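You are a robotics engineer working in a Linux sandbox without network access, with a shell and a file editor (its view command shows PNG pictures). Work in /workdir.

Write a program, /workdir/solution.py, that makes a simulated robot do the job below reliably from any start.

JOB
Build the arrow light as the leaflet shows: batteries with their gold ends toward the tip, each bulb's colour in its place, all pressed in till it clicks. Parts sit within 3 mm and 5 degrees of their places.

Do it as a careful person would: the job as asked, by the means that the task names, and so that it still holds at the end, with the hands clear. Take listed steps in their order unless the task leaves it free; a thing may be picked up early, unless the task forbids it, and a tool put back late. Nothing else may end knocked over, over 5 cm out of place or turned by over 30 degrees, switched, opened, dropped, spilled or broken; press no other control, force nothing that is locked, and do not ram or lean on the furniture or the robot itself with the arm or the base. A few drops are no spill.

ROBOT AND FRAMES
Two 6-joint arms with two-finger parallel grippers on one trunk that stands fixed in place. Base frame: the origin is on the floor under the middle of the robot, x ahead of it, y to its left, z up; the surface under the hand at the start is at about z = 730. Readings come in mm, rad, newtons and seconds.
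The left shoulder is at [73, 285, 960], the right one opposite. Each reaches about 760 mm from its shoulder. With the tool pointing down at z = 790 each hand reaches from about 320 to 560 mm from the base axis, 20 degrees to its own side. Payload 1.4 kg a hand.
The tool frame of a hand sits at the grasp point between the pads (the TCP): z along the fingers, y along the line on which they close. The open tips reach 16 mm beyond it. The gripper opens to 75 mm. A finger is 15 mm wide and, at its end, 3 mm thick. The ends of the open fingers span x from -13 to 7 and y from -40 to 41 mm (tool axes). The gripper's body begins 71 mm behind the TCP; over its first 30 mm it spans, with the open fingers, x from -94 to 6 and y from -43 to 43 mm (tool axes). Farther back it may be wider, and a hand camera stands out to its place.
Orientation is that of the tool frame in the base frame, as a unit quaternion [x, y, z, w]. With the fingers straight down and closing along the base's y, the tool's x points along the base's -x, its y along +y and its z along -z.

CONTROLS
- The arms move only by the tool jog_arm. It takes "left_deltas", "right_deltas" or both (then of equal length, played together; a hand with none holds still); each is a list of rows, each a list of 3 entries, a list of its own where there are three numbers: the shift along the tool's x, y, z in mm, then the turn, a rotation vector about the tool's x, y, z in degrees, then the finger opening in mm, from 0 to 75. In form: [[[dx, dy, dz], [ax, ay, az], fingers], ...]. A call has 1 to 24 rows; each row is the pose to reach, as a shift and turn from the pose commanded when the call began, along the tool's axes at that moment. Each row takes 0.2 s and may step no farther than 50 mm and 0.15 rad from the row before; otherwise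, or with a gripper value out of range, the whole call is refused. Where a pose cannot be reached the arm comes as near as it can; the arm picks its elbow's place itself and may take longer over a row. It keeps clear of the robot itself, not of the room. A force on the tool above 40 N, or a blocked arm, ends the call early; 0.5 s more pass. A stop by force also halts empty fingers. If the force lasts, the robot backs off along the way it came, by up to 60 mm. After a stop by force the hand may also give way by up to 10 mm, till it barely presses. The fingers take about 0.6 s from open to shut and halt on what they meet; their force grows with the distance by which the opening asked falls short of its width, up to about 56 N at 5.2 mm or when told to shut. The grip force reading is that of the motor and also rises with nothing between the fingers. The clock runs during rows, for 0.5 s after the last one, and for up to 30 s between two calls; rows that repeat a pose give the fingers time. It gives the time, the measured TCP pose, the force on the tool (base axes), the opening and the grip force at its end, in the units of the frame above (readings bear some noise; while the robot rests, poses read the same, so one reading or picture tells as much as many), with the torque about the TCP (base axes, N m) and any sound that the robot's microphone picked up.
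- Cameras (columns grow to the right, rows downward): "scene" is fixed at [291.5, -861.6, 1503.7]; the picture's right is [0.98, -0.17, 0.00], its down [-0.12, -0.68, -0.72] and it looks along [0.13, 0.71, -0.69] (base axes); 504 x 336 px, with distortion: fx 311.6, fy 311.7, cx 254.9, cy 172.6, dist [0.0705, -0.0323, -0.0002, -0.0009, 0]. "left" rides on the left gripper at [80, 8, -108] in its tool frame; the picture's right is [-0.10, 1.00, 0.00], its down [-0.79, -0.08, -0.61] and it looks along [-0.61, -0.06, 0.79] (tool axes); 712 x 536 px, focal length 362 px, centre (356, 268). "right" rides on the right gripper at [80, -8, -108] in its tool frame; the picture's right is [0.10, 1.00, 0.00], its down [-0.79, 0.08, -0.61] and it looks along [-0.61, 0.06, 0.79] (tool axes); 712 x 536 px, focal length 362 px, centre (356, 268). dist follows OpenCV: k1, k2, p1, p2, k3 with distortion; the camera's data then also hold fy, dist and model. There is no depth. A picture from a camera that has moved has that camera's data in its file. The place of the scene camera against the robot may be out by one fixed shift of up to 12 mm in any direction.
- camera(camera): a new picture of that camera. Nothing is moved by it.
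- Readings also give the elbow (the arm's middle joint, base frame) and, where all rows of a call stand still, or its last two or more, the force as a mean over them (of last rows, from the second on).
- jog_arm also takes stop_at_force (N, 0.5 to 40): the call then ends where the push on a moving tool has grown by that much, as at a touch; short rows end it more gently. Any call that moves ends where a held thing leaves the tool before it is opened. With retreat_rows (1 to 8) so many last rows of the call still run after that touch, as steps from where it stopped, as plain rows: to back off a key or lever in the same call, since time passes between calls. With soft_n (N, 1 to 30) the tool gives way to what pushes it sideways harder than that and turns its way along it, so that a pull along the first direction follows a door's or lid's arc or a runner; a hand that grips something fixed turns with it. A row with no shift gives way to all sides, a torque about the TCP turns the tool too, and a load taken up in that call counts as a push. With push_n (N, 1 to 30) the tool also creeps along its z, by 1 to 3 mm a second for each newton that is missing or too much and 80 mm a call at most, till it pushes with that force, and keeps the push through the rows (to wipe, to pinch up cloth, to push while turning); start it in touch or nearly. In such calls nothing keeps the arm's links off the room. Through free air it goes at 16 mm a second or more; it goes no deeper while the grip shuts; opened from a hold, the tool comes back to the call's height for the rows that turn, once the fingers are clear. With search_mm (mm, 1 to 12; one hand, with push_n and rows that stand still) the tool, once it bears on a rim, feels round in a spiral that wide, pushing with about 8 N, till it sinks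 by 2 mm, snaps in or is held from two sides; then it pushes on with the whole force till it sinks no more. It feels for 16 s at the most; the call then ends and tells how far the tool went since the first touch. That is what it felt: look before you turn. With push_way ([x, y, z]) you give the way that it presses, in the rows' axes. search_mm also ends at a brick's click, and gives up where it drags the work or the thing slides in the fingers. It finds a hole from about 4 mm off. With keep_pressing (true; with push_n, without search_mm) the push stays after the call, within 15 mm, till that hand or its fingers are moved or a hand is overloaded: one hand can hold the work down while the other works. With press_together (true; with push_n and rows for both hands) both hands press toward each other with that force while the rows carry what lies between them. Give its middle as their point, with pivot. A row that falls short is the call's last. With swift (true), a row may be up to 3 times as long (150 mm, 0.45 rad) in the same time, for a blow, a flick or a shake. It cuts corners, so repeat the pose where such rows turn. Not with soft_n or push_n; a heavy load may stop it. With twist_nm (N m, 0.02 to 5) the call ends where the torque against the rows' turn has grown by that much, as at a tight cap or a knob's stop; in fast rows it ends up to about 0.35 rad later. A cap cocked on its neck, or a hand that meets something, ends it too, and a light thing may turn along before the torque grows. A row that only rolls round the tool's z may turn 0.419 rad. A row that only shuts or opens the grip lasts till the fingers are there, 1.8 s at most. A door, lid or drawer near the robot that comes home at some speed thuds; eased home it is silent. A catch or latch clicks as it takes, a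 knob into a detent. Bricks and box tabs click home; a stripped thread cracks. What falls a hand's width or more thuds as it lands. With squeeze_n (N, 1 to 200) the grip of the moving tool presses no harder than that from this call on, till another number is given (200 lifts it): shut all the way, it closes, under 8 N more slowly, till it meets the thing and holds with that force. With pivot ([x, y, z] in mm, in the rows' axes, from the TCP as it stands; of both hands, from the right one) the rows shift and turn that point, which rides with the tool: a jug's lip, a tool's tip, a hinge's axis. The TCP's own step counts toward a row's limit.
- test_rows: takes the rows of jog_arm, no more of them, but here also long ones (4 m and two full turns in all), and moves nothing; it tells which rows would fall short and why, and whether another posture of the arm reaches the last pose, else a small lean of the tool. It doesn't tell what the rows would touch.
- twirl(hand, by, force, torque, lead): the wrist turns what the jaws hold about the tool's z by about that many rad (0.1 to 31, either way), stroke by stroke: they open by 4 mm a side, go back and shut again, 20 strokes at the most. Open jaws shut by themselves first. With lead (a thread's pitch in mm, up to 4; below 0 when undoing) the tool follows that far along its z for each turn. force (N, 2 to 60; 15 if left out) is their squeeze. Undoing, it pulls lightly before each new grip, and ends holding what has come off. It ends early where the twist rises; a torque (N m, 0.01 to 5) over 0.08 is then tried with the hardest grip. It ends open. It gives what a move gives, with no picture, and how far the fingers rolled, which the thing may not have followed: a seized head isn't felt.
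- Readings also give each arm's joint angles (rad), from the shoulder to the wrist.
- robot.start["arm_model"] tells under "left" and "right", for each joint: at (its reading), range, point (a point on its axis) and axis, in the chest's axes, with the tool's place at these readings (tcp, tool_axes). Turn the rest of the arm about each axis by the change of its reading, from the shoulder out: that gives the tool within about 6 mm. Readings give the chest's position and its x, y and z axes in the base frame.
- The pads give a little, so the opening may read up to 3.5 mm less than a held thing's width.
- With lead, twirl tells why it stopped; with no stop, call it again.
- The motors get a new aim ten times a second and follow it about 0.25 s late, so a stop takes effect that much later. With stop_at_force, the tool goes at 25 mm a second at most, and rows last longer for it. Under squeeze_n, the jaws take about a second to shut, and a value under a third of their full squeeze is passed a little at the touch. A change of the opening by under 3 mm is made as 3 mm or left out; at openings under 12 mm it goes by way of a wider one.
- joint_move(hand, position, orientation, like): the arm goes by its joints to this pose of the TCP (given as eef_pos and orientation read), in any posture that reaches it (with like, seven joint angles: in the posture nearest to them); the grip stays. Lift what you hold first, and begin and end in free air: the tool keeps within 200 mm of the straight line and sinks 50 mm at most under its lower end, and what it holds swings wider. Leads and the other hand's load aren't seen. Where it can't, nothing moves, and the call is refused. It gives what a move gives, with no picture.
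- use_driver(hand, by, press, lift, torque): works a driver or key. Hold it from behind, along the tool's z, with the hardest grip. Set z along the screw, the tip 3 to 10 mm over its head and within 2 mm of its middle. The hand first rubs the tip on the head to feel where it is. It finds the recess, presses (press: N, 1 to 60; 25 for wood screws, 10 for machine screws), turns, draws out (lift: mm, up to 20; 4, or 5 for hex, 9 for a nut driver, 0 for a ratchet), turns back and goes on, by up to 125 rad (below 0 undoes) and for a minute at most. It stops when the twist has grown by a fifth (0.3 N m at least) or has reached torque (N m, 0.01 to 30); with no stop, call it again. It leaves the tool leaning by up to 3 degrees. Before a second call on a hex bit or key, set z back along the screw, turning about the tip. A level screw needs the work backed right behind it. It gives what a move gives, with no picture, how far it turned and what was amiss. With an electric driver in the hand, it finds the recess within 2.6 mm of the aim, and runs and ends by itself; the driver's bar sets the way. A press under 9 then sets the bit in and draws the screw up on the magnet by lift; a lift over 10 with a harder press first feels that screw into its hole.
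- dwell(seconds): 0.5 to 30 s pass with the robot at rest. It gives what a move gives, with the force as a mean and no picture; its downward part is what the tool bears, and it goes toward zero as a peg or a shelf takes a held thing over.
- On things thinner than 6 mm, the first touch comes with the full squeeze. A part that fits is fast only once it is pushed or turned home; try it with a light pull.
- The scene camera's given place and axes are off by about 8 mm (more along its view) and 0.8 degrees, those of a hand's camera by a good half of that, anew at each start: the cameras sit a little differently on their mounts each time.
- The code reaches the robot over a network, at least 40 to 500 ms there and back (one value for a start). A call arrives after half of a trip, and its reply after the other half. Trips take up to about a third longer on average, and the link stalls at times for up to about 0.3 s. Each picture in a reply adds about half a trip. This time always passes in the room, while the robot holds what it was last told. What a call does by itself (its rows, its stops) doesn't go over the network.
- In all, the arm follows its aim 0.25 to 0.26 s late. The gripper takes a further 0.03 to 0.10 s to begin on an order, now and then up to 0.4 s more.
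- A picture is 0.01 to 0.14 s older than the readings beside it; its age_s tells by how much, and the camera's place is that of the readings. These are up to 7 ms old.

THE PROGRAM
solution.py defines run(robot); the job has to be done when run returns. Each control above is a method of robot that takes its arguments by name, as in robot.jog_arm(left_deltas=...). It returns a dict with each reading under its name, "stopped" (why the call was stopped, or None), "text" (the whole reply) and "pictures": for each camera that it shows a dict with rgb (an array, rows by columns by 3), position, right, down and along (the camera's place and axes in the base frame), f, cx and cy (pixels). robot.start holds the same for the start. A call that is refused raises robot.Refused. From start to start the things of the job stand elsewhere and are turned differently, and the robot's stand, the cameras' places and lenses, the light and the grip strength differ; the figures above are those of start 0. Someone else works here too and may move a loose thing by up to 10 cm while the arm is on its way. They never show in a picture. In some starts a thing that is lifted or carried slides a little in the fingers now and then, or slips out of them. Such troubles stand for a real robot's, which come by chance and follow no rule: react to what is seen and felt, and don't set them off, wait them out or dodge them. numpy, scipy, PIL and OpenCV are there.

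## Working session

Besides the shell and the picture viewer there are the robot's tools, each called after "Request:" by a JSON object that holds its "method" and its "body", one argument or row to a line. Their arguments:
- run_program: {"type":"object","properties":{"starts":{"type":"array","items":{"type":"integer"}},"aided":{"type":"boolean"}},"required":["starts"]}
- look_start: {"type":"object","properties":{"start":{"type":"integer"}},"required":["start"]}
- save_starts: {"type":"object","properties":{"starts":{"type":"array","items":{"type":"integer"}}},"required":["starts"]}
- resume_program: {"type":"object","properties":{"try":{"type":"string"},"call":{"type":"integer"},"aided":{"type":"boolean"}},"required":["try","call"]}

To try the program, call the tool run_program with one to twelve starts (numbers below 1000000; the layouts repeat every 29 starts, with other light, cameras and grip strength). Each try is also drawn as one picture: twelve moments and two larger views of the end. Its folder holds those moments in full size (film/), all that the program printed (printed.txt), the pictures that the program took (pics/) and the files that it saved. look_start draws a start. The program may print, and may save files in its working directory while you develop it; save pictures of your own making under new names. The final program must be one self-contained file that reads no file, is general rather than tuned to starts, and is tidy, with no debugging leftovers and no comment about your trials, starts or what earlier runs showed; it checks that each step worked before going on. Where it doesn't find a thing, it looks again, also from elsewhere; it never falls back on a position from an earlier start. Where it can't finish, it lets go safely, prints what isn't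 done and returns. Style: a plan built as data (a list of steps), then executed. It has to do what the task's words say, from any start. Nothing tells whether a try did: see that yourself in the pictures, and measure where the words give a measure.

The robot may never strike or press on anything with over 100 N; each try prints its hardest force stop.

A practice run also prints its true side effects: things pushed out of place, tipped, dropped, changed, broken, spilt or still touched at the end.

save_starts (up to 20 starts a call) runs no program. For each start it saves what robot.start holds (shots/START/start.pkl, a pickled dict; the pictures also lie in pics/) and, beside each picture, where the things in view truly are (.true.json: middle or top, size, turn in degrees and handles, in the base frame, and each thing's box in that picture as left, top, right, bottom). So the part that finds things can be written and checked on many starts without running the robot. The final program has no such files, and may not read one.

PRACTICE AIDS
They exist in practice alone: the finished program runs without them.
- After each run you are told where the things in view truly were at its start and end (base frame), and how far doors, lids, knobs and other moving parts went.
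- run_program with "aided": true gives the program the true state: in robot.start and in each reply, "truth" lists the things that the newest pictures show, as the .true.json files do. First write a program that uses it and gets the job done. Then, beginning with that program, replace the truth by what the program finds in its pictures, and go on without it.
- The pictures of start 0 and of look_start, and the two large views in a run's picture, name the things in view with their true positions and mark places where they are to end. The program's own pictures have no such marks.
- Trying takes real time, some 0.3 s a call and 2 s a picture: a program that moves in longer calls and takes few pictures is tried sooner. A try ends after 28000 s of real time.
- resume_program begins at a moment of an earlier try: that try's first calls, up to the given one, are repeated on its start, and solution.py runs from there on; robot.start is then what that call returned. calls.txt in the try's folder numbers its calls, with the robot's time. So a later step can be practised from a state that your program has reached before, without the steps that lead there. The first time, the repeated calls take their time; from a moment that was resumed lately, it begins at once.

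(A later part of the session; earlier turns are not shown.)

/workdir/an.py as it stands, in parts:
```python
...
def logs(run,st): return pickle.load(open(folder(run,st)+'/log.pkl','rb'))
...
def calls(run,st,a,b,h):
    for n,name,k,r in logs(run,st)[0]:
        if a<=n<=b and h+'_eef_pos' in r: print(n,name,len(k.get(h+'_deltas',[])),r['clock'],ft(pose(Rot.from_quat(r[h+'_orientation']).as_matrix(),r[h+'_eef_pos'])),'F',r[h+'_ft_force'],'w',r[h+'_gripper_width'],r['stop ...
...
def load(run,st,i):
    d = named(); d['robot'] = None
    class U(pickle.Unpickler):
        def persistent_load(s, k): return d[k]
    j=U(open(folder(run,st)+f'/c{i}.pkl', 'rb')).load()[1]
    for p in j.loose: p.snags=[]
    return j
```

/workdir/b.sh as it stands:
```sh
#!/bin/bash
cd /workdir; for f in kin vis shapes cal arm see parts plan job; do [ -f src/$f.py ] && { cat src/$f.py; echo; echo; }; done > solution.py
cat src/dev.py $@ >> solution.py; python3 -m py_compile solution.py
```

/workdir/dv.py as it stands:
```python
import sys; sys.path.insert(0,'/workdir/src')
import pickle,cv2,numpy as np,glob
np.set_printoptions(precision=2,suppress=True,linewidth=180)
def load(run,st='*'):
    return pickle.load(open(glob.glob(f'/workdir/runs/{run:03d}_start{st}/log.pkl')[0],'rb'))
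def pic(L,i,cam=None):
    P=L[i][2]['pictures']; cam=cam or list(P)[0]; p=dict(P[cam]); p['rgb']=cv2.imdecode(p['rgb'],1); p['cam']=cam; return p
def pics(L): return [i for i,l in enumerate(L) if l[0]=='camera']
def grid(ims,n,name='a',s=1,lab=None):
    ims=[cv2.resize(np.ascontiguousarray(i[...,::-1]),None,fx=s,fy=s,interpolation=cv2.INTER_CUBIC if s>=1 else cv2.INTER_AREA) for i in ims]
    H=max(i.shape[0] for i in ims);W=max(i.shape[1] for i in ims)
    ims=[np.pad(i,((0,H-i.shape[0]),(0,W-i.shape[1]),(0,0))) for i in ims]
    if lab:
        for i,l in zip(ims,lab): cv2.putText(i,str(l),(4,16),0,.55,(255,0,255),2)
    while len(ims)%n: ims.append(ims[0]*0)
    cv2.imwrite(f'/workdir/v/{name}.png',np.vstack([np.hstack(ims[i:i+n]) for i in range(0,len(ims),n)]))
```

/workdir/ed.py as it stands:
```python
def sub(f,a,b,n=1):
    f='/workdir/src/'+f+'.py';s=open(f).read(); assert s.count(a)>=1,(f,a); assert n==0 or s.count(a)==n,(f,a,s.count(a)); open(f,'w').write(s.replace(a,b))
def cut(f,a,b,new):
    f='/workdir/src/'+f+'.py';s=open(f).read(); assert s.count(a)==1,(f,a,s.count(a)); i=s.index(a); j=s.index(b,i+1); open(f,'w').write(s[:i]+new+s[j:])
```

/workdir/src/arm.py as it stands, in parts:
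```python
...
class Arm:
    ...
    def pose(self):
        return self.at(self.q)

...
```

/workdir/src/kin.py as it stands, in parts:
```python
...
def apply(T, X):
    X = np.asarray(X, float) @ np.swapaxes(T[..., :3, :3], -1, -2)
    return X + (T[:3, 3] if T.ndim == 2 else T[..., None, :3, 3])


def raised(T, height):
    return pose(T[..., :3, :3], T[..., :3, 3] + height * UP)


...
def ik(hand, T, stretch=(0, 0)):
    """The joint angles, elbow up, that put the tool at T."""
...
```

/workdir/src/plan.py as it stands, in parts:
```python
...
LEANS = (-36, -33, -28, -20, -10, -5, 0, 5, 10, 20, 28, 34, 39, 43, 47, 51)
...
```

```bash
cd /workdir && cat src/plan.py | sed -n 1,175p
```

```text
# ---------------------------------------------------------------- planning grasps and places

def box_faces(low, high, step):
    axes = [np.linspace(a, b, int((b - a) / step) + 2) for a, b in zip(low, high)]
    P = np.stack(np.meshgrid(*axes), -1).reshape(-1, 3)
    return P[((P == low) | (P == high)).any(1)]


def finger_points():
    """Points on one finger, whose inner face is at y = 0."""
    ridge, thick = np.array(FINGER_RIDGE)[::-1], np.array(FINGER_THICK + [(26, -50), (30, -62)])[::-1]
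    points = []
    for z in (15.5, 13, 10, 6, 2, -3, -8, -14, -21, -28, -35, -42, -49, -60):
        back, outer = np.interp(z, ridge[:, 1], ridge[:, 0]), np.interp(z, thick[:, 1], thick[:, 0])
        step = 4.5 if z > -10 else 9
        points += itertools.product(np.linspace(back, 6.3, int((6.3 - back) / step) + 2), np.linspace(0, outer, int(outer / 12) + 2), [z])
    return np.array(points)


FINGER_RIDGE = [(-4.5, 15.5), (-11, 10), (-31, -6), (-56, -28), (-78, -42), (-96, -49)]
FINGER = finger_points()
FINGER_CORNERS = FINGER[ConvexHull(FINGER).vertices]
PALM = np.vstack([box_faces((-97, -52, -96), (10, 52, -68), 15), box_faces((-20, -68, -96), (10, 68, -62), 15), HAND[HAND[:, 2] < -60],
                  combinations([78], (-8, 8), [-98]).T, combinations((91, 104), (-24, -8, 8, 24), [-112]).T,
                  combinations([-97, 10], (-52, 0, 52), [-130]).T])


def fingers(points, opening):
    points = points + [0, opening / 2, 0]
    return np.vstack([points, points * [1, -1, 1]])


def hand_points(opening):
    return np.vstack([fingers(FINGER, opening), PALM])


def lowest(tools, opening):
    """The height of the hand's lowest point."""
    points = np.vstack([fingers(FINGER_CORNERS, opening), HAND[HAND[:, 2] < -60]])
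    return (tools[..., 2, :3] @ points.T).min(-1) + tools[..., 2, 3]


class Ground:
    """The heights of things that lie on the table, given as (blocks, pose)."""

    CELL, CORNER, MARGINS = 1.5, np.array([60., -900.]), (0, 1.5, 3, 4.5, 6, 9, 15)

    def __init__(self, things):
        heights = np.full((600, 1200), TABLE, np.float32)
        blocks = [apply(T, block) for blocks, T in things for block in blocks]
        for X in sorted(blocks, key=lambda X: X[:, 2].max()):
            cells = np.round((X[:, :2] - self.CORNER)[:, ::-1] / self.CELL * 8).astype(np.int32)
            cv2.fillConvexPoly(heights, cv2.convexHull(cells), float(X[:, 2].max()), shift=3)
        sizes = [2 * round(margin / self.CELL) + 1 for margin in self.MARGINS]
        self.layers = np.array([cv2.dilate(heights, cv2.getStructuringElement(cv2.MORPH_ELLIPSE, (n, n))) for n in sizes])

    def heights(self, X):
        """For each margin, the greatest height within it of each point."""
        i = np.clip(np.round((np.asarray(X)[..., :2] - self.CORNER) / self.CELL).astype(int), 0, [599, 1199])
        return self.layers[:, i[..., 0], i[..., 1]]

    def room(self, X):
        """How far the points may stray sideways and still be above everything; -1 if they are not."""
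        free = (X[:, 2] > self.heights(X) + 1).all(1).sum()
        return self.MARGINS[free - 1] if free else -1


LEANS = (-36, -33, -28, -20, -10, -5, 0, 5, 10, 20, 28, 34, 39, 43, 47, 51)
Hold = namedtuple('Hold', 'point closing width opening pads skews rolls cost leans flips', defaults=((0,), (0,), 0, LEANS, (0, 180)))
Hold.__doc__ = """A way to hold a thing. point and closing are in its own frame; a thing that is round about its z
and held across has no closing. pads tell where between the fingers the point may lie, best first."""
Grasp = namedtuple('Grasp', 'hold tool cost')
PAD_MIDDLE = -2.


def pads(*depths, x=PAD_MIDDLE):
    return [(x, 0, depth) for depth in depths]


def either_way(*angles):
    return [0] + [s * angle for angle in angles for s in (-1, 1)]


HOLDS = {
    'case': [Hold((-14.5, v, 26), (0, 1, 0), 31.5, 41, pads(2, 5), leans=LEANS[3:-5]) for v in (39.25, -39.25)],
    'face': [Hold((u, v, 13), (0, 1, 0), 3, 16, pads(10), cost=abs(u + 10) / 15) for u in (-10, 5, -30, -55) for v in (53.5, -53.5)],
    'battery': [Hold((0, 0, 0), None, 14, opening, pads(9.5, 11, 12.5), either_way(10), either_way(8), cost)
                for opening, cost in ((27, 0), (21, 4))],
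    'plaque': [Hold((u, 0, 0), (0, 1, 0), 28, 42, pads(10, 12, 14), either_way(8), either_way(8), abs(u) / 12) for u in either_way(18, 36)],
    'knob': [Hold((0, 0, 0), None, 21, 34, pads(9, 11, 7) + pads(11, x=1.5))],
    **{kind: [Hold((0, 0, 0), None, 25.7, opening, pads(6, 8, 10), either_way(15, 30), either_way(10, 20), cost)
              for opening, cost in ((38, 0), (32, 4))] for kind in COLOUR_CHANNEL}}
SPARE_BATTERY_HOLDS = [
    *(Hold((0, 0, u), None, 14, opening, pads(11, 12.5) + pads(11, 13, x=3), either_way(10, 20), either_way(8, 16, 24), abs(u) / 5 + cost)
      for opening, cost in ((27, 2), (21, 6)) for u in either_way(15)),
    *(Hold((0, 0, u), None, 14, 19, pads(13.5) + pads(13.5, x=3), either_way(12), either_way(12), 8 + abs(u) / 5)
      for u in either_way(4, 8, 12, 16, 20)),
    Hold((0, 0, 0), UP, 50, 64, pads(8, 10, 12) + pads(12, x=3), cost=4)]
SPARE_BULB_HOLDS = [
    *(Hold((0, 0, 0), None, 25.7, opening, pads(9, 11.5), range(-90, 90, 15), either_way(10, 20, 28, 35, 40, 45), cost)
      for opening, cost in ((38, 2), (33, 6))),
    Hold((0, 0, -9), UP, 47, 62, pads(8, 10, 12), cost=6),
    Hold((0, 0, -23), None, 11.2, 25, pads(11, 13, x=3), either_way(10, 20, 30), either_way(8, 16), 7, LEANS[-6:], (0,))]
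SPARE_HOLDS = {  # only good for moving a part out of a corner, or in from afar
    'case': [Hold((u, v, SOCKET_TOP - 5), None, 19, 29, pads(7, 9, 11), cost=abs(u + 14.5) / 15) for u, v in SOCKETS],
    'battery': SPARE_BATTERY_HOLDS,
    'plaque': [Hold((u, 0, 0), (0, 1, 0), 28, 38, pads(12, 14, x=3), either_way(8, 16), either_way(8), 3 + abs(u) / 12)
               for u in either_way(20, 40)],
    'knob': [Hold((0, 0, 0), None, 21, 30, pads(11, 13, x=1.5), either_way(12), either_way(10, 20), 4)],
    **{kind: SPARE_BULB_HOLDS for kind in COLOUR_CHANNEL}}


def grasps(holds, P):
    """For each hold on a thing at P: the hold, the tool's poses and their costs."""
    for hold in holds:
        standing = hold.closing is None and abs(P[2, 2]) > .8
        if (hold.closing is UP or hold.point[2] < -20) and abs(P[2, 2]) > .5:
            continue
        y = np.array([0., 1, 0]) if standing else unit(np.cross(UP, P[:3, 2])) if hold.closing is None else P[:3, :3] @ hold.closing
        x = unit(np.cross(y, UP))
        flip, skew, lean, roll, pad = combinations(range(0, 360, 15) if standing else hold.flips, (0,) if standing else hold.skews,
                                                   hold.leans, (0,) if standing else hold.rolls, range(len(hold.pads)))
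        points = np.array(hold.pads)[pad.astype(int)]
        tools = pinned(np.c_[x, y, np.cross(x, y)] @ down(flip + skew, lean, roll), points, apply(P, hold.point))
        crooked = (skew / max(15, skew.max() / 1.5)) ** 2 + (roll / max(9, roll.max() / 3)) ** 2 + (lean / 32) ** 2
        yield hold, tools, hold.cost + crooked + np.linalg.norm(points - hold.pads[0], axis=1) / 2


def face_grasps():
    """The grasps on the face, in its own frame, in which the hand is clear of it."""
    P = pose(p=(400, 0, TABLE))
    ground = Ground([(SHAPES['face'].blocks, P)])
    for hold, tools, costs in grasps(HOLDS['face'], P):
        room = np.array([ground.room(X) for X in apply(tools, hand_points(hold.opening))])
        yield hold, (inv(P) @ tools)[room >= 0], (costs + 6 / np.maximum(room, 1))[room >= 0]


FACE_GRASPS = list(face_grasps())


def backed(tool, distance):
    """The tool's pose drawn back as steeply as it can be without the fingers moving sideways."""
    return pose(tool[:3, :3], tool[:3, 3] + distance * unit(UP - tool[:3, 1] * tool[2, 1]))


def pinched(kind, hold, G):
    """The thing's pose in the tool, G, once the pads have centred it and turned it flat to themselves."""
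    y, axis = np.array([0., 1, 0]), G[:3, 2]
    closing = unit(y - axis * axis[1]) if hold.closing is None else G[:3, :3] @ hold.closing
    R = G[:3, :3] if kind in GLOBES and hold.closing is None else onto(closing * np.sign(closing[1]), y) @ G[:3, :3]
    return pinned(R, hold.point, apply(G, hold.point) * [1, 0, 1])


def strain(arm, tools, rise=30, slack=0):
    """A cost for the joints' nearness to their limits at and above the poses; infinite out of reach."""
    margin = np.minimum(arm.margin(tools), arm.margin(raised(tools, rise)))
    return np.where((margin > .09) & in_room(tools, slack), 3 * np.clip(1 - margin / .4, 0, 1) ** 2, np.inf)


def feasible(arm, ground, tools, cost, opening, rise=30, least=1.5, width=None, slack=0):
    """The poses that the arm reaches with room for its hand, as (cost, pose), about the cheapest first.

    Given the width to which the fingers will close, they need room for that too, and one may rest on the table till then."""
    dip = np.maximum(0, TABLE + 1.01 - lowest(tools, opening))
    clear = dip == 0 if width is None else lowest(tools, width) > TABLE
    cost, points = np.where(clear, cost + dip + strain(arm, tools, rise, slack), np.inf), hand_points(opening)
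    for i in np.argsort(cost)[:np.isfinite(cost).sum()]:
        tool = raised(tools[i], dip[i])
        room = ground.room(apply(tool, points))
        if room >= least:
            closing = 15 if width is None else ground.room(apply(tool, fingers(FINGER, width + 5)))
            if closing >= 0:
                yield cost[i] + 6 / max(room, 1) + 3 / max(closing, 1) - .2, tools[i]
```

```bash
cd /workdir && python3 - <<'PY'
exec(open('an.py').read())
calls(48,110,46,60,'right')
for n,name,k,r in logs(48,110)[0]:
    if 50<=n<=56:
        print(n,r['right_joint angles'],r['right_elbow'],r['right_wrist_torque']); 
        if r['stopped']: print(r['text'][:700]); 
        if name=='jog_arm' and n in(52,54): print(np.array([a+b for a,b,c in k['right_deltas']]).round(1))
PY
ls runs/048_start110/film; sed -n 175,252p src/plan.py; sed -n 1,139p src/kin.py | grep -n "def ik" -A32
```

```text
46 joint_move 0 101.2 [476.1  74.4 819.1] lean32 roll2 yaw19 F [-1.8, -2.0, 1.2] w 40.9  
48 jog_arm 6 103.8 [479.8  74.3 794. ] lean32 roll2 yaw18 F [0.1, 0.3, 0.9] w 40.9  
49 jog_arm 7 105.8 [479.5  75.1 768.2] lean32 roll3 yaw18 F [-0.2, 1.4, 1.0] w 40.9  
50 jog_arm 3 107.1 [479.7  74.  769.9] lean33 roll2 yaw18 F [-2.0, -2.7, -0.6] w 40.9  
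51 jog_arm 4 108.8 [479.1  73.8 769.8] lean32 roll2 yaw18 F [-3.0, -1.6, -0.1] w 31.3  
52 jog_arm 12 112.3 [461.9  57.3 785.2] lean26 roll-0 yaw20 F [-0.3, -1.0, -6.9] w 31.3 stopped in row 12 (right hand): the arm was blocked; the commanded pose is now the measured one 
53 joint_move 0 113.3 [461.1  57.6 784.1] lean26 roll-0 yaw20 F [-0.1, -1.4, -8.5] w 31.3  
54 jog_arm 8 116.1 [450.6  47.9 789.3] lean23 roll-2 yaw20 F [0.4, 1.6, -7.0] w 31.3 stopped in row 8 (right hand): the arm was blocked; the commanded pose is now the measured one 
55 jog_arm 4 117.8 [450.8  47.5 789. ] lean23 roll-2 yaw20 F [0.0, -0.1, -0.1] w 39.4  
56 jog_arm 8 120.0 [451.5  48.4 832.9] lean23 roll-2 yaw20 F [-0.5, -0.6, -1.1] w 39.4  
57 jog_arm 1 120.9 [451.   48.  833.8] lean23 roll-2 yaw20 F [-1.9, -1.1, -1.8] w 39.4  
58 joint_move 0 121.8 [450.8  47.9 832.9] lean23 roll-2 yaw20 F [-0.6, 0.1, 0.6] w 39.4  
59 jog_arm 20 126.4 [445.3  46.2 928.9] lean-13 roll25 yaw-40 F [2.6, 1.8, 1.1] w 39.4  
60 joint_move 0 127.3 [445.2  46.2 929. ] lean-13 roll25 yaw-40 F [3.5, 1.9, 0.1] w 39.4  
50 [0.754, 1.009, 0.0, 1.225, 0.367, 1.756, 0.374] [237.0, -132.9, 1101.1] [0.01, -0.01, 0.01]
51 [0.754, 1.009, 0.0, 1.223, 0.372, 1.754, 0.375] [237.0, -132.9, 1101.1] [0.42, -0.27, 0.13]
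52 [0.754, 0.977, 0.0, 1.182, 0.557, 1.758, 0.374] [234.1, -136.1, 1108.0] [0.28, -0.5, -0.12]
clock: 112.3
left_eef_pos: [226.7, 483.2, 961.4]
left_orientation: [-0.363, 0.931, 0.021, 0.028]
left_ft_force: [-0.4, -0.1, -0.1]
left_mean force: [0.26, 0.59, 0.36]
left_wrist_torque: [-0.03, 0.03, -0.01]
left_gripper_width: 75.1
left_grip_force: 0.1
left_joint angles: [-0.812, 0.014, 0.0, 1.876, 1.183, 1.585, -0.066]
left_elbow: [75.8, 316.9, 1224.0]
right_eef_pos: [461.9, 57.3, 785.2]
right_orientation: [-0.165, 0.96, 0.035, 0.226]
right_ft_force: [-0.3, -1.0, -6.9]
right_mean force: [0.06, -0.15, -12.61]
right_wrist_torque: [0.28, -0.5, -0.12]
right_gripper_width: 31.3
right_grip_force: 52.2
right_joint angles: [0.754, 0.977, 0.0, 1.182, 0.557, 1.758, 0.374]
right_elbow: [234.1, -136.1,
[[-24.8   8.  -18.   -1.8  -3.    0.9]
 [-48.8  15.4 -37.5  -3.7  -6.    1.9]
 [-72.   22.2 -58.6  -5.5  -9.1   2.7]
 [-74.5  22.  -63.8  -5.5  -9.1   2.7]
 [-76.9  21.7 -69.1  -5.5  -9.1   2.7]
 [-79.4  21.5 -74.3  -5.5  -9.1   2.7]
 [-81.8  21.2 -79.5  -5.5  -9.1   2.7]
 [-84.3  21.  -84.8  -5.5  -9.1   2.7]
 [-86.7  20.7 -90.   -5.5  -9.1   2.7]
 [-89.1  20.5 -95.2  -5.5  -9.1   2.7]
 [-89.1  20.5 -95.2  -5.5  -9.1   2.7]
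 [-89.1  20.5 -95.2  -5.5  -9.1   2.7]]
53 [0.756, 0.979, 0.0, 1.183, 0.557, 1.758, 0.374] [233.9, -135.8, 1107.1] [-0.04, -0.35, -0.02]
54 [0.757, 0.972, 0.0, 1.162, 0.651, 1.759, 0.374] [233.0, -137.0, 1108.9] [0.02, -0.43, 0.11]
clock: 116.1
left_eef_pos: [226.6, 483.2, 961.4]
left_orientation: [-0.363, 0.931, 0.021, 0.028]
left_ft_force: [1.1, 0.1, -0.7]
left_mean force: [0.0, 0.38, -0.24]
left_wrist_torque: [-0.01, -0.01, 0.03]
left_gripper_width: 75.1
left_grip_force: 0.0
left_joint angles: [-0.812, 0.014, 0.0, 1.876, 1.183, 1.585, -0.066]
left_elbow: [75.8, 316.9, 1224.0]
right_eef_pos: [450.6, 47.9, 789.3]
right_orientation: [-0.17, 0.965, 0.017, 0.2]
right_ft_force: [0.4, 1.6, -7.0]
right_mean force: [-0.02, -0.05, -12.72]
right_wrist_torque: [0.02, -0.43, 0.11]
right_gripper_width: 31.3
right_grip_force: 52.1
right_joint angles: [0.757, 0.972, 0.0, 1.162, 0.651, 1.759, 0.374]
right_elbow: [233.0, -137.0, 1108
[[-14.4   3.  -17.5  -0.6  -1.3   0.3]
 [-28.2   5.5 -35.6  -1.1  -2.6   0.5]
 [-30.3   5.4 -40.2  -1.1  -2.6   0.5]
 [-32.5   5.4 -44.9  -1.1  -2.6   0.5]
 [-34.6   5.3 -49.5  -1.1  -2.6   0.5]
 [-36.8   5.2 -54.2  -1.1  -2.6   0.5]
 [-36.8   5.2 -54.2  -1.1  -2.6   0.5]
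 [-36.8   5.2 -54.2  -1.1  -2.6   0.5]]
55 [0.756, 0.972, 0.0, 1.162, 0.649, 1.759, 0.374] [233.0, -137.0, 1108.9] [0.01, 0.01, -0.01]
56 [0.757, 0.915, 0.0, 1.091, 0.771, 1.759, 0.374] [227.1, -143.0, 1121.0] [0.04, -0.06, 0.0]
00_0s.png
01_20s.png
02_34s.png
03_52s.png
04_65s.png
05_99s.png
06_112s.png
07_134s.png
08_155s.png
09_188s.png
10_216s.png
11_245s.png

def shunned(tools, tried):
    """A cost for being turned much like the poses that were tried in vain."""
    return sum(8 * np.exp(((tools[:, :3, :3] * T[:3, :3]).sum((1, 2)) - 3) / .15) for T in tried)


def cheapest(options, among=25):
    """The cheapest of the first few options, which begin with their cost; None if there are none."""
    return min(itertools.islice(options, among), key=lambda option: option[0], default=None)


def placings(kind, P, G):
    """The tool's poses, with their costs, that put a thing held as G at P or as good as."""
    spins = np.arange(0, 360, 6) if kind in ROUND else np.zeros(1)
    tools = P @ pose(rz(spins)) @ inv(G)
    return tools, 12 * tools[:, 2, 1] ** 2 + 4 * (1 + tools[:, 2, 2])


def grounded(tools, kind, G, opening):
    """The tool's poses at the height at which the part held as G, or else the opening hand, just meets the table."""
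    part = apply(tools @ G, np.vstack(SHAPES[kind].blocks))[..., 2].min(-1)
    return raised(tools, (TABLE - np.minimum(part, lowest(tools, opening) - 1.1))[..., None])


def layings(kind, G, opening):
    """The tool's best poses, with their costs, for laying a part held as G down along x at the origin.

    A knob that cannot be stood upright is laid on its side."""
    lean, roll = combinations(range(-40, 41, 4), range(-24, 25, 4))
    axes = down(0, lean, roll) @ G[:3, :3]
    slope = np.degrees(np.arcsin(np.clip(axes[:, 2, 2], -1, 1)))
    tilt = np.abs(slope - np.degrees(np.arcsin(LYING[kind][2, 2])))
    tilt = np.minimum(tilt, 38 + np.abs(slope)) if kind == 'knob' else tilt
    along = axes[:, :, 0 if LYING[kind][2, 2] > .9 else 2]
    tools = grounded(pinned(down(-heading(along.T), lean, roll), G[:3, 3], TABLE * UP), kind, G, opening)
    cost = tilt / 3 + (lean / 32) ** 2 + (roll / 14) ** 2 + np.abs((tools @ G)[:, 2, 3] - TABLE - LYING[kind][2, 3]) / 2
    best = np.argsort(cost)[:16]
    return raised(tools[best], -TABLE), cost[best] - cost.min()


def misfit(kind, G):
    """A cost for putting a part in when it is held as G; infinite where it cannot go in."""
    x, y, z = -G[..., 0, 2], -G[..., 1, 2], -G[..., 2, 2]
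    slant = np.degrees(np.arctan2(x, z))
    if kind == 'battery':
        return np.where((np.abs(y) < .1) & (np.abs(z) < .22) & (np.abs(G[..., 0, 3] - PAD_MIDDLE) < 6), 0, np.inf)
    if kind in COLOUR_CHANNEL:
        return np.where((np.abs(y) < .2) & (slant > 22) & (slant < 48), np.maximum(slant - 36, 0) / 4, np.inf)
    return np.where((np.abs(y) < .2) & (np.abs(slant) < (50 if kind == 'knob' else 30)), 0, np.inf)


def toppling(kind, G):
    """A cost for how far from upright a knob that is held as G would have to be put down."""
    return np.maximum(0, np.degrees(np.arccos(np.clip(-G[..., 2, 2], -1, 1))) - 35) / 4 * (kind == 'knob')


def followed(grasp, before, part):
    """The grasp's tool pose, shifted and swung as the part has been since it was at before."""
    axis = 2 if part.kind in ROUND else 0
    swing = heading(part.T[:2, axis]) - heading(before[:2, axis]) if abs(before[2, axis]) < .8 else 0
    point = apply(inv(grasp.tool) @ before, grasp.hold.point)
    return pinned(rz(swing) @ grasp.tool[:3, :3], point, apply(part.T, grasp.hold.point))


def carry_ways(P, Q, height):
    """Both ways round for a large flat thing from P to Q at that height; it turns where nothing is near."""
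    first, last = heading(P[:2, 0]), heading(Q[:2, 0])
    short = (last - first + 180) % 360 - 180
    for swing in (short, short - 360 * np.sign(short)):
        a, b = ([np.clip(T[0, 3], 345, 520) if abs(swing) > 8 else T[0, 3], T[1, 3]] for T in (P, Q))
        keys = np.array([[*P[:2, 3], 0], [*a, 0], [*b, swing], [*Q[:2, 3], swing]])
        run = np.r_[0, np.cumsum(np.linalg.norm(np.diff(keys, axis=0) * [1, 1, 4], axis=1) + 1e-6)]
        x, y, yaw = (np.interp(np.linspace(0, run[-1], int(run[-1] / 22) + 2), run, key) for key in keys.T)
        yield pose(rz(first + yaw), np.c_[x, y, np.full(len(x), height)])


def reaches_along(arm, tools):
    """Whether the arm can follow the poses without a jump."""
127:def ik(hand, T, stretch=(0, 0)):
128-    """The joint angles, elbow up, that put the tool at T."""
129-    s, upper, fore = SIDE[hand], 264 + stretch[0], np.hypot(60, 245) + stretch[1]
130-    wrist = T[..., :3, 3] - T[..., :3, :3] @ [44, 0, 166.3] - [60, 300 * s, 960]
131-    swing = np.arctan2(wrist[..., 1], wrist[..., 0])
132-    R = rz(-np.degrees(swing)) @ T[..., :3, :3]
133-    pitch, bend = np.arctan2(R[..., 0, 2], R[..., 2, 2]) % (2 * np.pi), np.arccos(np.clip(-s * R[..., 1, 2], -1, 1))
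134-    out, high = np.hypot(wrist[..., 0], wrist[..., 1]) - 20 - 74 * np.sin(pitch), wrist[..., 2] - 74 * np.cos(pitch)
135-    fold = np.arccos(np.clip((out ** 2 + high ** 2 - upper ** 2 - fore ** 2) / (2 * upper * fore), -1, 1))
136-    shoulder = np.arctan2(out, high) - np.arctan2(fore * np.sin(fold), upper + fore * np.cos(fold))
137-    elbow = fold + np.arctan2(60, 245)
138-    x = turn(rx(s * np.degrees(bend)) @ ry(-np.degrees(pitch)), R[..., 0])
139-    return np.stack([-s * swing, shoulder, elbow, pitch - shoulder - elbow, bend, np.arctan2(-x[..., 2], x[..., 0])], -1)
```

```bash
cd /workdir && grep -l "was blocked" runs/0[34]*/trace.txt | while read f; do echo $f; grep "was blocked" $f | grep FAILED | cut -c1-200; done; python3 - <<'PY'
exec(open('an.py').read())
import re
rows=[]
for run in (38,39,42,46,48):
  for d in sorted(glob.glob(f'/workdir/runs/{run:03d}_start*')):
    try: log,_=pickle.load(open(d+'/log.pkl','rb'))
    except Exception as e: continue
    L={n:(name,k,r) for n,name,k,r in log}
    tr=open(d+'/trace.txt').read().split('\n')
    for i,line in enumerate(tr):
        m=re.match(r'\s*(\d+)\s+\d+ close_on (left|right) case .*lean(-?\d+)',line)
        if not m: continue
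        hand=m[2]
        nxt=next((l for l in tr[i+1:] if 'close_on width' in l or 'FAILED' in l),'')
        if 'close_on width' not in nxt: continue
        n=int(nxt.split()[0])+1
        name,k,r=L[n]
        D=np.array([a+b for a,b,c in k[hand+'_deltas']])
        r0=L[n-1][2]
        T0=pose(Rot.from_quat(r0[hand+'_orientation']).as_matrix(),r0[hand+'_eef_pos'])
        T1=pose(Rot.from_quat(r[hand+'_orientation']).as_matrix(),r[hand+'_eef_pos'])
        lag=np.linalg.norm(apply(T0,D[-1,:3])-T1[:3,3])
        stops=[L[j][2].get('stopped') for j in range(n,n+7) if j in L and L[j][2].get('stopped')]
        rows.append((np.linalg.norm(D[-1,:3]),lag,np.linalg.norm(D[-1,3:]),int(m[3]),T1[2,3]-T0[2,3],d[-12:],hand,[s[:60] for s in stops]))
for r in sorted(rows)[-28:]: print('cmd %.0f lag %.0f rot %.1f lean %d rose %.0f'%r[:5],*r[5:])
print(len(rows),np.percentile([r[0] for r in rows],[10,50,90]))
PY
```

```text
runs/031_start10/trace.txt
runs/031_start23/trace.txt
runs/033_start17/trace.txt
runs/033_start20/trace.txt
runs/033_start21/trace.txt
runs/033_start23/trace.txt
  53   121 FAILED stopped in row 12 (right hand): the arm was blocked; the commanded pose is now the measured one ['attempt:2327', 'place_case:2006', 'new:2434', 'move_case:2023', 'new:2434', 'close_o
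runs/033_start3/trace.txt
runs/033_start6/trace.txt
runs/034_start11/trace.txt
runs/034_start16/trace.txt
runs/034_start18/trace.txt
runs/034_start4/trace.txt
runs/036_start34/trace.txt
runs/038_start60/trace.txt
runs/038_start64/trace.txt
runs/042_start81/trace.txt
  51   144 FAILED stopped in row 12 (right hand): the arm was blocked; the commanded pose is now the measured one ['attempt:2422', 'place_case:2054', 'new:2542', 'move_case:2081', 'lift:1904', 'move:8
runs/046_start103/trace.txt
runs/048_start110/trace.txt
  52   112 FAILED stopped in row 12 (right hand): the arm was blocked; the commanded pose is now the measured one ['attempt:2457', 'place_case:2084', 'new:2579', 'move_case:2112', 'lift:1926', 'move:8
cmd 121 lag 80 rot 9.1 lean 5 rose 44 046_start103 right []
cmd 122 lag 87 rot 8.4 lean 20 rose 38 /042_start80 left []
cmd 122 lag 88 rot 9.2 lean 20 rose 38 /042_start90 left []
cmd 122 lag 86 rot 10.5 lean 10 rose 40 /046_start92 right []
cmd 123 lag 88 rot 9.6 lean 10 rose 38 /042_start88 right []
cmd 124 lag 87 rot 9.1 lean 5 rose 40 /039_start74 left []
cmd 125 lag 93 rot 9.5 lean 5 rose 35 048_start110 left []
cmd 126 lag 93 rot 9.6 lean 5 rose 35 /039_start68 right []
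cmd 127 lag 91 rot 8.1 lean 0 rose 37 /039_start70 left []
cmd 127 lag 91 rot 10.3 lean 10 rose 39 /039_start79 left []
cmd 127 lag 91 rot 9.1 lean 10 rose 39 /039_start76 left []
cmd 128 lag 92 rot 8.8 lean 5 rose 38 046_start102 right []
cmd 129 lag 92 rot 9.3 lean 5 rose 39 /042_start91 right []
cmd 129 lag 91 rot 9.9 lean 10 rose 41 /039_start77 right []
cmd 130 lag 95 rot 9.2 lean 5 rose 37 /039_start73 right []
cmd 130 lag 93 rot 9.9 lean 5 rose 39 /042_start84 left []
cmd 131 lag 92 rot 10.2 lean 5 rose 42 /042_start86 left []
cmd 131 lag 93 rot 8.3 lean 20 rose 40 /042_start82 right []
cmd 132 lag 125 rot 11.0 lean 28 rose 15 048_start110 right ['stopped in row 12 (right hand): the arm was blocked; the com', 'stopped in row 8 (right hand): the arm was blocked; the comm']
cmd 133 lag 95 rot 9.7 lean 10 rose 40 /039_start78 right []
cmd 138 lag 102 rot 9.8 lean 10 rose 37 /042_start81 right []
cmd 139 lag 103 rot 11.1 lean 10 rose 40 /039_start72 left []
cmd 139 lag 101 rot 10.9 lean 10 rose 42 046_start101 left []
cmd 141 lag 107 rot 10.9 lean 10 rose 37 /039_start68 right ['stopped in row 9 (right hand): the held thing left the tool;']
cmd 142 lag 107 rot 10.4 lean 10 rose 38 /046_start97 right []
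cmd 143 lag 107 rot 11.1 lean 20 rose 40 /046_start98 left []
cmd 146 lag 113 rot 11.0 lean 20 rose 38 /039_start69 left []
cmd 159 lag 152 rot 12.3 lean 28 rose 16 /042_start81 right ['stopped in row 12 (right hand): the arm was blocked; the com', 'stopped in row 8 (right hand): the arm was blocked; the comm']
52 [ 48.   121.96 139.28]
```

```bash
cd /workdir && python3 - <<'PY'
exec(open('an.py').read())
import re
np.set_printoptions(precision=3)
rows=[]
for run in (33,34,36,38,39,42,46,48):
  for d in sorted(glob.glob(f'/workdir/runs/{run:03d}_start*')):
    try: log,_=pickle.load(open(d+'/log.pkl','rb'))
    except Exception as e: continue
    L={n:(name,k,r) for n,name,k,r in log}
    tr=open(d+'/trace.txt').read().split('\n')
    for i,line in enumerate(tr):
        m=re.match(r'\s*(\d+)\s+\d+ close_on (left|right) case .*lean(-?\d+)',line)
        if not m: continue
        hand=m[2]
        nxt=next((l for l in tr[i+1:] if 'close_on width' in l or 'FAILED' in l),'')
        if 'close_on width' not in nxt: continue
        n=int(nxt.split()[0])+1
        name,k,r=L[n]
        D=np.array([a+b for a,b,c in k[hand+'_deltas']])
        if np.linalg.norm(D[-1,:3])<90: continue
        r0=L[n-1][2]
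        T0=pose(Rot.from_quat(r0[hand+'_orientation']).as_matrix(),r0[hand+'_eef_pos'])
        A=T0@pose(Rot.from_rotvec(D[-1,3:],degrees=True).as_matrix(),D[-1,:3])
        qa=ik(hand,A); q=ik(hand,raised(T0,40))
        stops=[(j-n,L[j][2].get('stopped')[:60]) for j in range(n,n+7) if j in L and L[j][2].get('stopped')]
        rows.append((abs(qa-q)[3],qa-q,int(m[3]),r0[hand+'_joint angles'][4],d[-12:],hand,stops))
for r in sorted(rows,key=lambda r:r[0])[-22:]: print(*r[1:])
print(len(rows)); 
from collections import Counter
print(Counter(r[2] for r in rows))
PY
for f in runs/046_start103 runs/038_start60 runs/038_start64 runs/036_start34 runs/034_start11; do echo $f; grep -B3 -A2 "was blocked" $f/trace.txt | cut -c1-170 | head -7; done
```

```text
[-0.007 -0.132 -0.088  0.055 -0.046  0.005] 10 0.819 /039_start77 right []
[ 0.008 -0.115 -0.077  0.056  0.04  -0.001] 0 0.644 /046_start99 left []
[ 0.004 -0.134 -0.098  0.059  0.031 -0.017] 5 1.049 /042_start86 left []
[ 0.002 -0.136 -0.114  0.061 -0.013  0.009] 20 0.731 /039_start69 left []
[-0.01  -0.122 -0.071  0.062 -0.063 -0.005] 0 0.712 /046_start95 right []
[ 0.001 -0.13  -0.087  0.063 -0.037 -0.007] 5 0.894 /039_start74 left []
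[-0.007 -0.124 -0.094  0.064 -0.04   0.004] 5 0.925 046_start103 right []
[ 0.007 -0.132 -0.1    0.066 -0.03  -0.01 ] 10 0.827 /039_start78 right []
[ 0.001 -0.136 -0.097  0.066 -0.032 -0.008] 10 0.785 /042_start81 right []
[ 0.    -0.134 -0.11   0.066  0.009 -0.02 ] 10 0.887 /046_start97 right []
[-0.005 -0.128 -0.094  0.067 -0.042 -0.009] 10 0.73 /039_start76 left []
[ 0.    -0.124 -0.106  0.074 -0.036  0.002] 5 0.913 /039_start73 right []
[ 0.002 -0.118 -0.076  0.075 -0.021  0.001] 0 0.82 /042_start85 left []
[ 0.003 -0.119 -0.096  0.075 -0.023 -0.009] 5 0.796 /046_start96 right []
[-0.001 -0.131 -0.047  0.078  0.009 -0.   ] 0 0.834 /039_start75 left []
[ 0.001 -0.127 -0.098  0.079  0.027 -0.01 ] 20 0.756 /042_start82 right []
[ 0.    -0.119 -0.111  0.081 -0.036 -0.01 ] 5 0.904 046_start102 right []
[-0.011 -0.117 -0.121  0.085 -0.049  0.008] 5 1.059 /042_start91 right []
[ 0.009 -0.114 -0.078  0.107 -0.021  0.001] 0 0.695 /042_start87 right []
[-0.013 -0.115 -0.088  0.107 -0.058 -0.017] 0 0.894 046_start100 right []
[-0.    -0.122 -0.08   0.112  0.011 -0.017] 5 0.848 /042_start83 right []
[-0.003 -0.12  -0.076  0.117 -0.04   0.006] -5 1.042 /039_start71 right []
41
Counter({5: 12, 10: 11, 0: 10, 20: 5, 28: 2, -5: 1})
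runs/046_start103
 869  1765 height_over 1.3 F[ 0.1 -0.5 23.1]
 870  1766 height_over 1.6 F[-0.2 -0.2 27. ]
 871  1768 height_over -2.0 F[ 0.3  0.4 29.8]
 872  1770    # STOP stopped in row 3 (right hand): the arm was blocked (hand on something outside); the commanded pose is now the measured one
 874  1773 press_home clicked False
 874  1773 press_home hard 1
runs/038_start60
 440   759 height_over 2.1 F[-0.6 -2.5 21.5]
 441   760 height_over 1.4 F[-0.3 -0.9 26.5]
 442   761 height_over -2.7 F[-1.1 -2.7 28.6]
 443   762    # STOP stopped in row 3 (right hand): the arm was blocked (hand on something outside); the commanded pose is now the measured one
 445   765 press_home clicked False
 445   765 press_home hard 1
runs/038_start64
 854  1534 height_over 0.3 F[ 1.2  1.  22.3]
 855  1536 height_over 0.4 F[ 0.4 -0.9 26.5]
 856  1537 height_over -1.0 F[ 1.3 -0.1 29.2]
 857  1538    # STOP stopped in row 3 (right hand): the arm was blocked (hand on something outside); the commanded pose is now the measured one
 859  1541 press_home clicked False
 859  1541 press_home hard 1
runs/036_start34
 437   896 height_over 2.4 F[-0.1 -0.4 20.2]
 438   897 height_over 2.2 F[-0.3 -1.1 26.3]
 439   898 height_over -2.6 F[-0.7 -1.6 28.3]
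 440   900    # STOP stopped in row 3 (right hand): the arm was blocked (hand on something outside); the commanded pose is now the measured one
 442   903 press_home clicked False
 442   903 press_home hard 1
runs/034_start11
 477   892 height_over 0.9 F[ 0.7  0.5 22.3]
 478   893 height_over 1.1 F[-0.6  0.5 26.3]
 479   894 height_over -2.9 F[ 0.3 -0.3 28.3]
 480   896    # STOP stopped in row 3 (right hand): the arm was blocked (hand on something outside); the commanded pose is now the measured one
 482   898 press_home clicked False
 482   898 press_home hard 1
```

```bash
cd /workdir && python3 - <<'PY'
exec(open('an.py').read())
import re
np.set_printoptions(precision=3)
rows=[]
for run in (33,34,36,38,39,42,46,48):
  for d in sorted(glob.glob(f'/workdir/runs/{run:03d}_start*')):
    try: log,_=pickle.load(open(d+'/log.pkl','rb'))
    except Exception as e: continue
    L={n:(name,k,r) for n,name,k,r in log}
    tr=open(d+'/trace.txt').read().split('\n')
    for i,line in enumerate(tr):
        m=re.match(r'\s*(\d+)\s+\d+ close_on (left|right) case .*lean(-?\d+)',line)
        if not m: continue
        hand=m[2]
        nxt=next((l for l in tr[i+1:] if 'close_on width' in l or 'FAILED' in l),'')
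        if 'close_on width' not in nxt: continue
        n=int(nxt.split()[0])+1
        name,k,r=L[n]
        D=np.array([a+b for a,b,c in k[hand+'_deltas']])
        if np.linalg.norm(D[-1,:3])<90: continue
        r0=L[n-1][2]
        T0=pose(Rot.from_quat(r0[hand+'_orientation']).as_matrix(),r0[hand+'_eef_pos'])
        A=T0@pose(Rot.from_rotvec(D[-1,3:],degrees=True).as_matrix(),D[-1,:3])
        qa=ik(hand,A); q=ik(hand,raised(T0,40))
        stops=[(j-n,L[j][2].get('stopped')[:50]) for j in range(n,n+7) if j in L and L[j][2].get('stopped')]
        rows.append((int(m[3]),qa-q,ik(hand,T0),round(qa[2],2),d[-12:],hand,stops,line[line.index('tool'):][:32], [l for l in r['text'].split('\n') if 'reach' in l or 'short' in l]))
for r in sorted(rows,key=lambda r:r[0])[-12:]: print(*r)
PY
grep -n "was blocked" -B6 -A6 runs/042_start81/trace.txt | cut -c1-200 | head -40; sed -n 250,256p src/plan.py; tail -5 src/plan.py
```

```text
10 [ 0.001 -0.136 -0.097  0.066 -0.032 -0.008] [0.708 1.103 1.004 0.786 1.632 0.374] 0.85 /042_start81 right [] tool [453.2  25.9 757.6] lean10  []
10 [-0.01  -0.119 -0.072  0.026  0.024 -0.006] [ 0.685  1.092  1.027  0.868  1.446 -0.887] 0.9 /042_start88 right [] tool [459.7  -1.4 757.6] lean10  []
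10 [ 0.001 -0.132 -0.109  0.054  0.044  0.007] [ 0.515  1.138  0.947  0.932  1.371 -0.995] 0.78 046_start101 left [] tool [506.6  58.2 757.6] lean10  []
10 [ 0.005 -0.152 -0.03   0.002 -0.032  0.001] [0.565 1.    1.221 0.798 1.671 0.734] 1.15 /046_start92 right [] tool [450.6 -37.  757.6] lean10  []
10 [ 0.    -0.134 -0.11   0.066  0.009 -0.02 ] [ 0.548  1.146  0.913  0.89   1.422 -0.973] 0.74 /046_start97 right [] tool [518.1 -49.2 757.6] lean10  []
20 [ 0.002 -0.136 -0.114  0.061 -0.013  0.009] [0.541 1.1   1.025 0.734 1.722 0.497] 0.86 /039_start69 left [] tool [513.4  31.4 760. ] lean20  []
20 [ 0.005 -0.111 -0.074  0.039  0.028 -0.01 ] [0.737 1.152 0.919 0.775 1.769 0.463] 0.78 /042_start80 left [] tool [463.3 -49.7 760. ] lean20  []
20 [ 0.001 -0.127 -0.098  0.079  0.027 -0.01 ] [0.607 1.041 1.13  0.755 1.857 0.925] 0.98 /042_start82 right [] tool [483.5 -21.7 760. ] lean20  []
20 [ 0.003 -0.118 -0.068  0.028  0.034 -0.001] [0.627 1.013 1.192 0.601 1.648 0.271] 1.08 /042_start90 left [] tool [477.8   0.6 760. ] lean20  []
20 [-0.003 -0.141 -0.094  0.04  -0.019 -0.004] [0.542 1.096 1.045 0.712 1.714 0.488] 0.9 /046_start98 left [] tool [513.2  31.1 760. ] lean20  []
28 [ 0.011 -0.143 -0.111  0.044  0.007  0.022] [0.754 1.016 1.213 0.371 1.754 0.374] 1.06 /042_start81 right [(0, 'stopped in row 12 (right hand): the arm was blocke'), (2, 'stopped in row 8 (right hand): the arm was blocked')] tool [486.8  60.1 759.5] lean28  []
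28 [-0.004 -0.133 -0.038 -0.017 -0.032  0.014] [0.754 1.01  1.222 0.373 1.753 0.375] 1.14 048_start110 right [(0, 'stopped in row 12 (right hand): the arm was blocke'), (2, 'stopped in row 8 (right hand): the arm was blocked')] tool [485.5  60.7 759.5] lean28  []
22-  47   132 look r ['case'] (463.2,93.2,-159.4) err[1.2 0.2 0. ] dyaw-0.4
23-  47   132 close_on right case [463.2  93.2 730. ] ax[-0.94, -0.35, -0.0] flat=False s0 err[1.2 0.2 0. ] dyaw-0.4 tool [486.8  60.1 759.5] lean28 roll0 yaw21 cost 6.3 hold (-14.5, 39.25, 26) 31.5
24-  48   136 reach [-0.4  0.1 -0.5] F1.0
25-  49   138 reach [-0.3  0.3  0.1] F0.6
26-  49   138 height_over 0.3 F[ 0.  -0.1  0.6]
27-  50   140 close_on width 31.2 G [23.1 39.2 21.1] z[-0.47, -0.0, -0.88] x[0.88, -0.0, -0.47]
28:  51   144    # STOP stopped in row 12 (right hand): the arm was blocked; the commanded pose is now the measured one
29:  51   144 FAILED stopped in row 12 (right hand): the arm was blocked; the commanded pose is now the measured one ['attempt:2422', 'place_case:2054', 'new:2542', 'move_case:2081', 'lift:1904', 'mov
30-  51   144 recover held True width 31.6
31:  53   148    # STOP stopped in row 8 (right hand): the arm was blocked; the commanded pose is now the measured one
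32-  53   148 drop_it 
33-  55   153 find_case 
34-  61   164 look r ['case'] (427.7,59.2,-159.7) err[0.7 1.2 0. ] dyaw0.3
35-  61   164 move_case (427.7,59.2,-159.7) -> (370.0,20.0,-36.0)
36-  65   177 look r ['case'] (428.3,58.5,-159.9) err[1.3 0.5 0. ] dyaw0.1
37-  65   177 close_on right case [428.3  58.5 730. ] ax[-0.94, -0.34, -0.0] flat=False s0 err[1.3 0.5 0. ] dyaw0.1 tool [453.2  25.9 757.6] lean10 roll0 yaw20 cost 4.1 hold (-14.5, 39.25, 26) 31.5

def reaches_along(arm, tools):
    """Whether the arm can follow the poses without a jump."""
    return arm.margin(tools).min() > .07 and np.abs(np.diff(arm.joints(tools), axis=0)).max() < .6


def reaches_along(arm, tools):
    """Whether the arm can follow the poses without a jump."""
    return arm.margin(tools).min() > .07 and np.abs(np.diff(arm.joints(tools), axis=0)).max() < .6
```

```bash
cd /workdir && python3 - <<'PY'
exec(open('ed.py').read())
sub('plan',"leans=LEANS[3:-5])","leans=LEANS[3:-6])")
PY
./b.sh; python3 -c "
L=(-36, -33, -28, -20, -10, -5, 0, 5, 10, 20, 28, 34, 39, 43, 47, 51);print(L[3:-6])"; cat cfg.py
```

```text
(-20, -10, -5, 0, 5, 10, 20)
last=0
```

Request:
{"method": "run_program", "body": {
  "starts": [110,81],
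  "aided": true
}}

```text
start 110: the program ran to its end; ended at 229 s after 114 calls; force stops 0; side effects: none; picture: runs/049_start110/film.png
truly, at the start (base frame, mm): arrow light case middle [462.0, 93.0, 754.0], turned -159.0 degrees; teal arrow face middle [501.0, 430.0, 760.0], turned -79.0 degrees; white party plaque middle [540.0, -330.0, 746.0], turned -90.0 degrees; black switch knob middle [390.0, 538.0, 749.0], turned -79.0 degrees; blue and gold battery middle [506.0, -174.0, 746.0], turned -145.0 degrees; blue and gold battery middle [612.0, -379.0, 746.0], turned -179.0 degrees; red push-in bulb middle [430.0, -355.0, 762.0], turned -90.0 degrees; yellow push-in bulb middle [472.0, -117.0, 750.0], turned 43.0 degrees; blue push-in bulb middle [377.0, -200.0, 741.0], turned 131.0 degrees; red push-in bulb middle [333.0, -151.0, 741.0], turned 39.0 degrees; yellow push-in bulb middle [600.0, -249.0, 750.0], turned 95.0 degrees; blue push-in bulb middle [438.0, -438.0, 741.0], turned -44.0 degrees; red push-in bulb middle [580.0, -159.0, 750.0], turned 102.0 degrees; yellow push-in bulb middle [622.0, -58.0, 741.0], turned 21.0 degrees; blue push-in bulb middle [584.0, -321.0, 750.0], turned -180.0 degrees; arrow face board middle [501.0, 432.0, 740.0], turned -79.0 degrees
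truly, at the end (base frame, mm): arrow light case middle [370.0, 18.0, 754.0], turned -36.0 degrees; teal arrow face middle [501.0, 430.0, 760.0], turned -79.0 degrees; white party plaque middle [540.0, -330.0, 746.0], turned -90.0 degrees; black switch knob middle [390.0, 538.0, 749.0], turned -79.0 degrees; blue and gold battery middle [506.0, -174.0, 746.0], turned -145.0 degrees; blue and gold battery middle [612.0, -379.0, 746.0], turned -179.0 degrees; red push-in bulb middle [430.0, -355.0, 762.0], turned -90.0 degrees; yellow push-in bulb middle [472.0, -117.0, 750.0], turned 43.0 degrees; blue push-in bulb middle [377.0, -200.0, 741.0], turned 131.0 degrees; red push-in bulb middle [333.0, -151.0, 741.0], turned 39.0 degrees; yellow push-in bulb middle [600.0, -249.0, 750.0], turned 95.0 degrees; blue push-in bulb middle [438.0, -438.0, 741.0], turned -44.0 degrees; red push-in bulb middle [580.0, -159.0, 750.0], turned 102.0 degrees; yellow push-in bulb middle [622.0, -58.0, 741.0], turned 21.0 degrees; blue push-in bulb middle [584.0, -321.0, 750.0], turned -180.0 degrees; yellow birthday t-shirt middle [300.0, 669.0, 758.0], its own corners (two of the hem, then the upper outer ends) [[237.0, 687.0, 732.0], [266.0, 600.0, 732.0], [296.0, 573.0, 731.0], [256.0, 751.0, 731.0]], the middle of its top edge [400.0, 648.0, 732.0], 20% lying open
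case: stopped in row 12 (right hand): the arm was blocked; the commanded pose is now the measured one
case: stopped in row 11 (right hand): the arm was blocked; the commanded pose is now the measured one
review None
clicked 0 clock 228.9 cpu 25

start 81: the program ran to its end; ended at 274 s after 116 calls; force stops 0; side effects: none; picture: runs/049_start81/film.png
truly, at the start (base frame, mm): arrow light case middle [462.0, 93.0, 754.0], turned -159.0 degrees; teal arrow face middle [501.0, 430.0, 760.0], turned -79.0 degrees; white party plaque middle [540.0, -330.0, 746.0], turned -90.0 degrees; black switch knob middle [390.0, 538.0, 749.0], turned -79.0 degrees; blue and gold battery middle [506.0, -174.0, 746.0], turned -145.0 degrees; blue and gold battery middle [612.0, -379.0, 746.0], turned -179.0 degrees; red push-in bulb middle [430.0, -355.0, 762.0], turned -90.0 degrees; yellow push-in bulb middle [472.0, -117.0, 750.0], turned 43.0 degrees; blue push-in bulb middle [377.0, -200.0, 741.0], turned 131.0 degrees; red push-in bulb middle [333.0, -151.0, 741.0], turned 39.0 degrees; yellow push-in bulb middle [600.0, -249.0, 750.0], turned 95.0 degrees; blue push-in bulb middle [438.0, -438.0, 741.0], turned -44.0 degrees; red push-in bulb middle [580.0, -159.0, 750.0], turned 102.0 degrees; yellow push-in bulb middle [622.0, -58.0, 741.0], turned 21.0 degrees; blue push-in bulb middle [584.0, -321.0, 750.0], turned -180.0 degrees; bulb board middle [510.0, -245.0, 741.0], turned -90.0 degrees
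truly, at the end (base frame, mm): arrow light case middle [375.0, 21.0, 754.0], turned -36.0 degrees; teal arrow face middle [501.0, 430.0, 760.0], turned -79.0 degrees; white party plaque middle [540.0, -330.0, 746.0], turned -90.0 degrees; blue and gold battery middle [506.0, -174.0, 746.0], turned -145.0 degrees; blue and gold battery middle [612.0, -379.0, 746.0], turned -179.0 degrees; red push-in bulb middle [430.0, -355.0, 762.0], turned -90.0 degrees; yellow push-in bulb middle [472.0, -117.0, 750.0], turned 43.0 degrees; blue push-in bulb middle [377.0, -200.0, 741.0], turned 131.0 degrees; red push-in bulb middle [333.0, -151.0, 741.0], turned 39.0 degrees; yellow push-in bulb middle [600.0, -249.0, 750.0], turned 95.0 degrees; blue push-in bulb middle [438.0, -438.0, 741.0], turned -44.0 degrees; red push-in bulb middle [580.0, -159.0, 750.0], turned 102.0 degrees; yellow push-in bulb middle [622.0, -58.0, 741.0], turned 21.0 degrees; blue push-in bulb middle [584.0, -321.0, 750.0], turned -180.0 degrees; yellow birthday t-shirt middle [300.0, 669.0, 758.0], its own corners (two of the hem, then the upper outer ends) [[237.0, 687.0, 732.0], [266.0, 600.0, 732.0], [296.0, 573.0, 731.0], [256.0, 751.0, 731.0]], the middle of its top edge [400.0, 648.0, 732.0], 20% lying open; arrow face board middle [501.0, 432.0, 740.0], turned -79.0 degrees
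case: stopped in row 11 (right hand): the arm was blocked; the commanded pose is now the measured one
case: stopped in row 12 (right hand): the arm was blocked; the commanded pose is now the measured one
review None
clicked 0 clock 274.2 cpu 25
```

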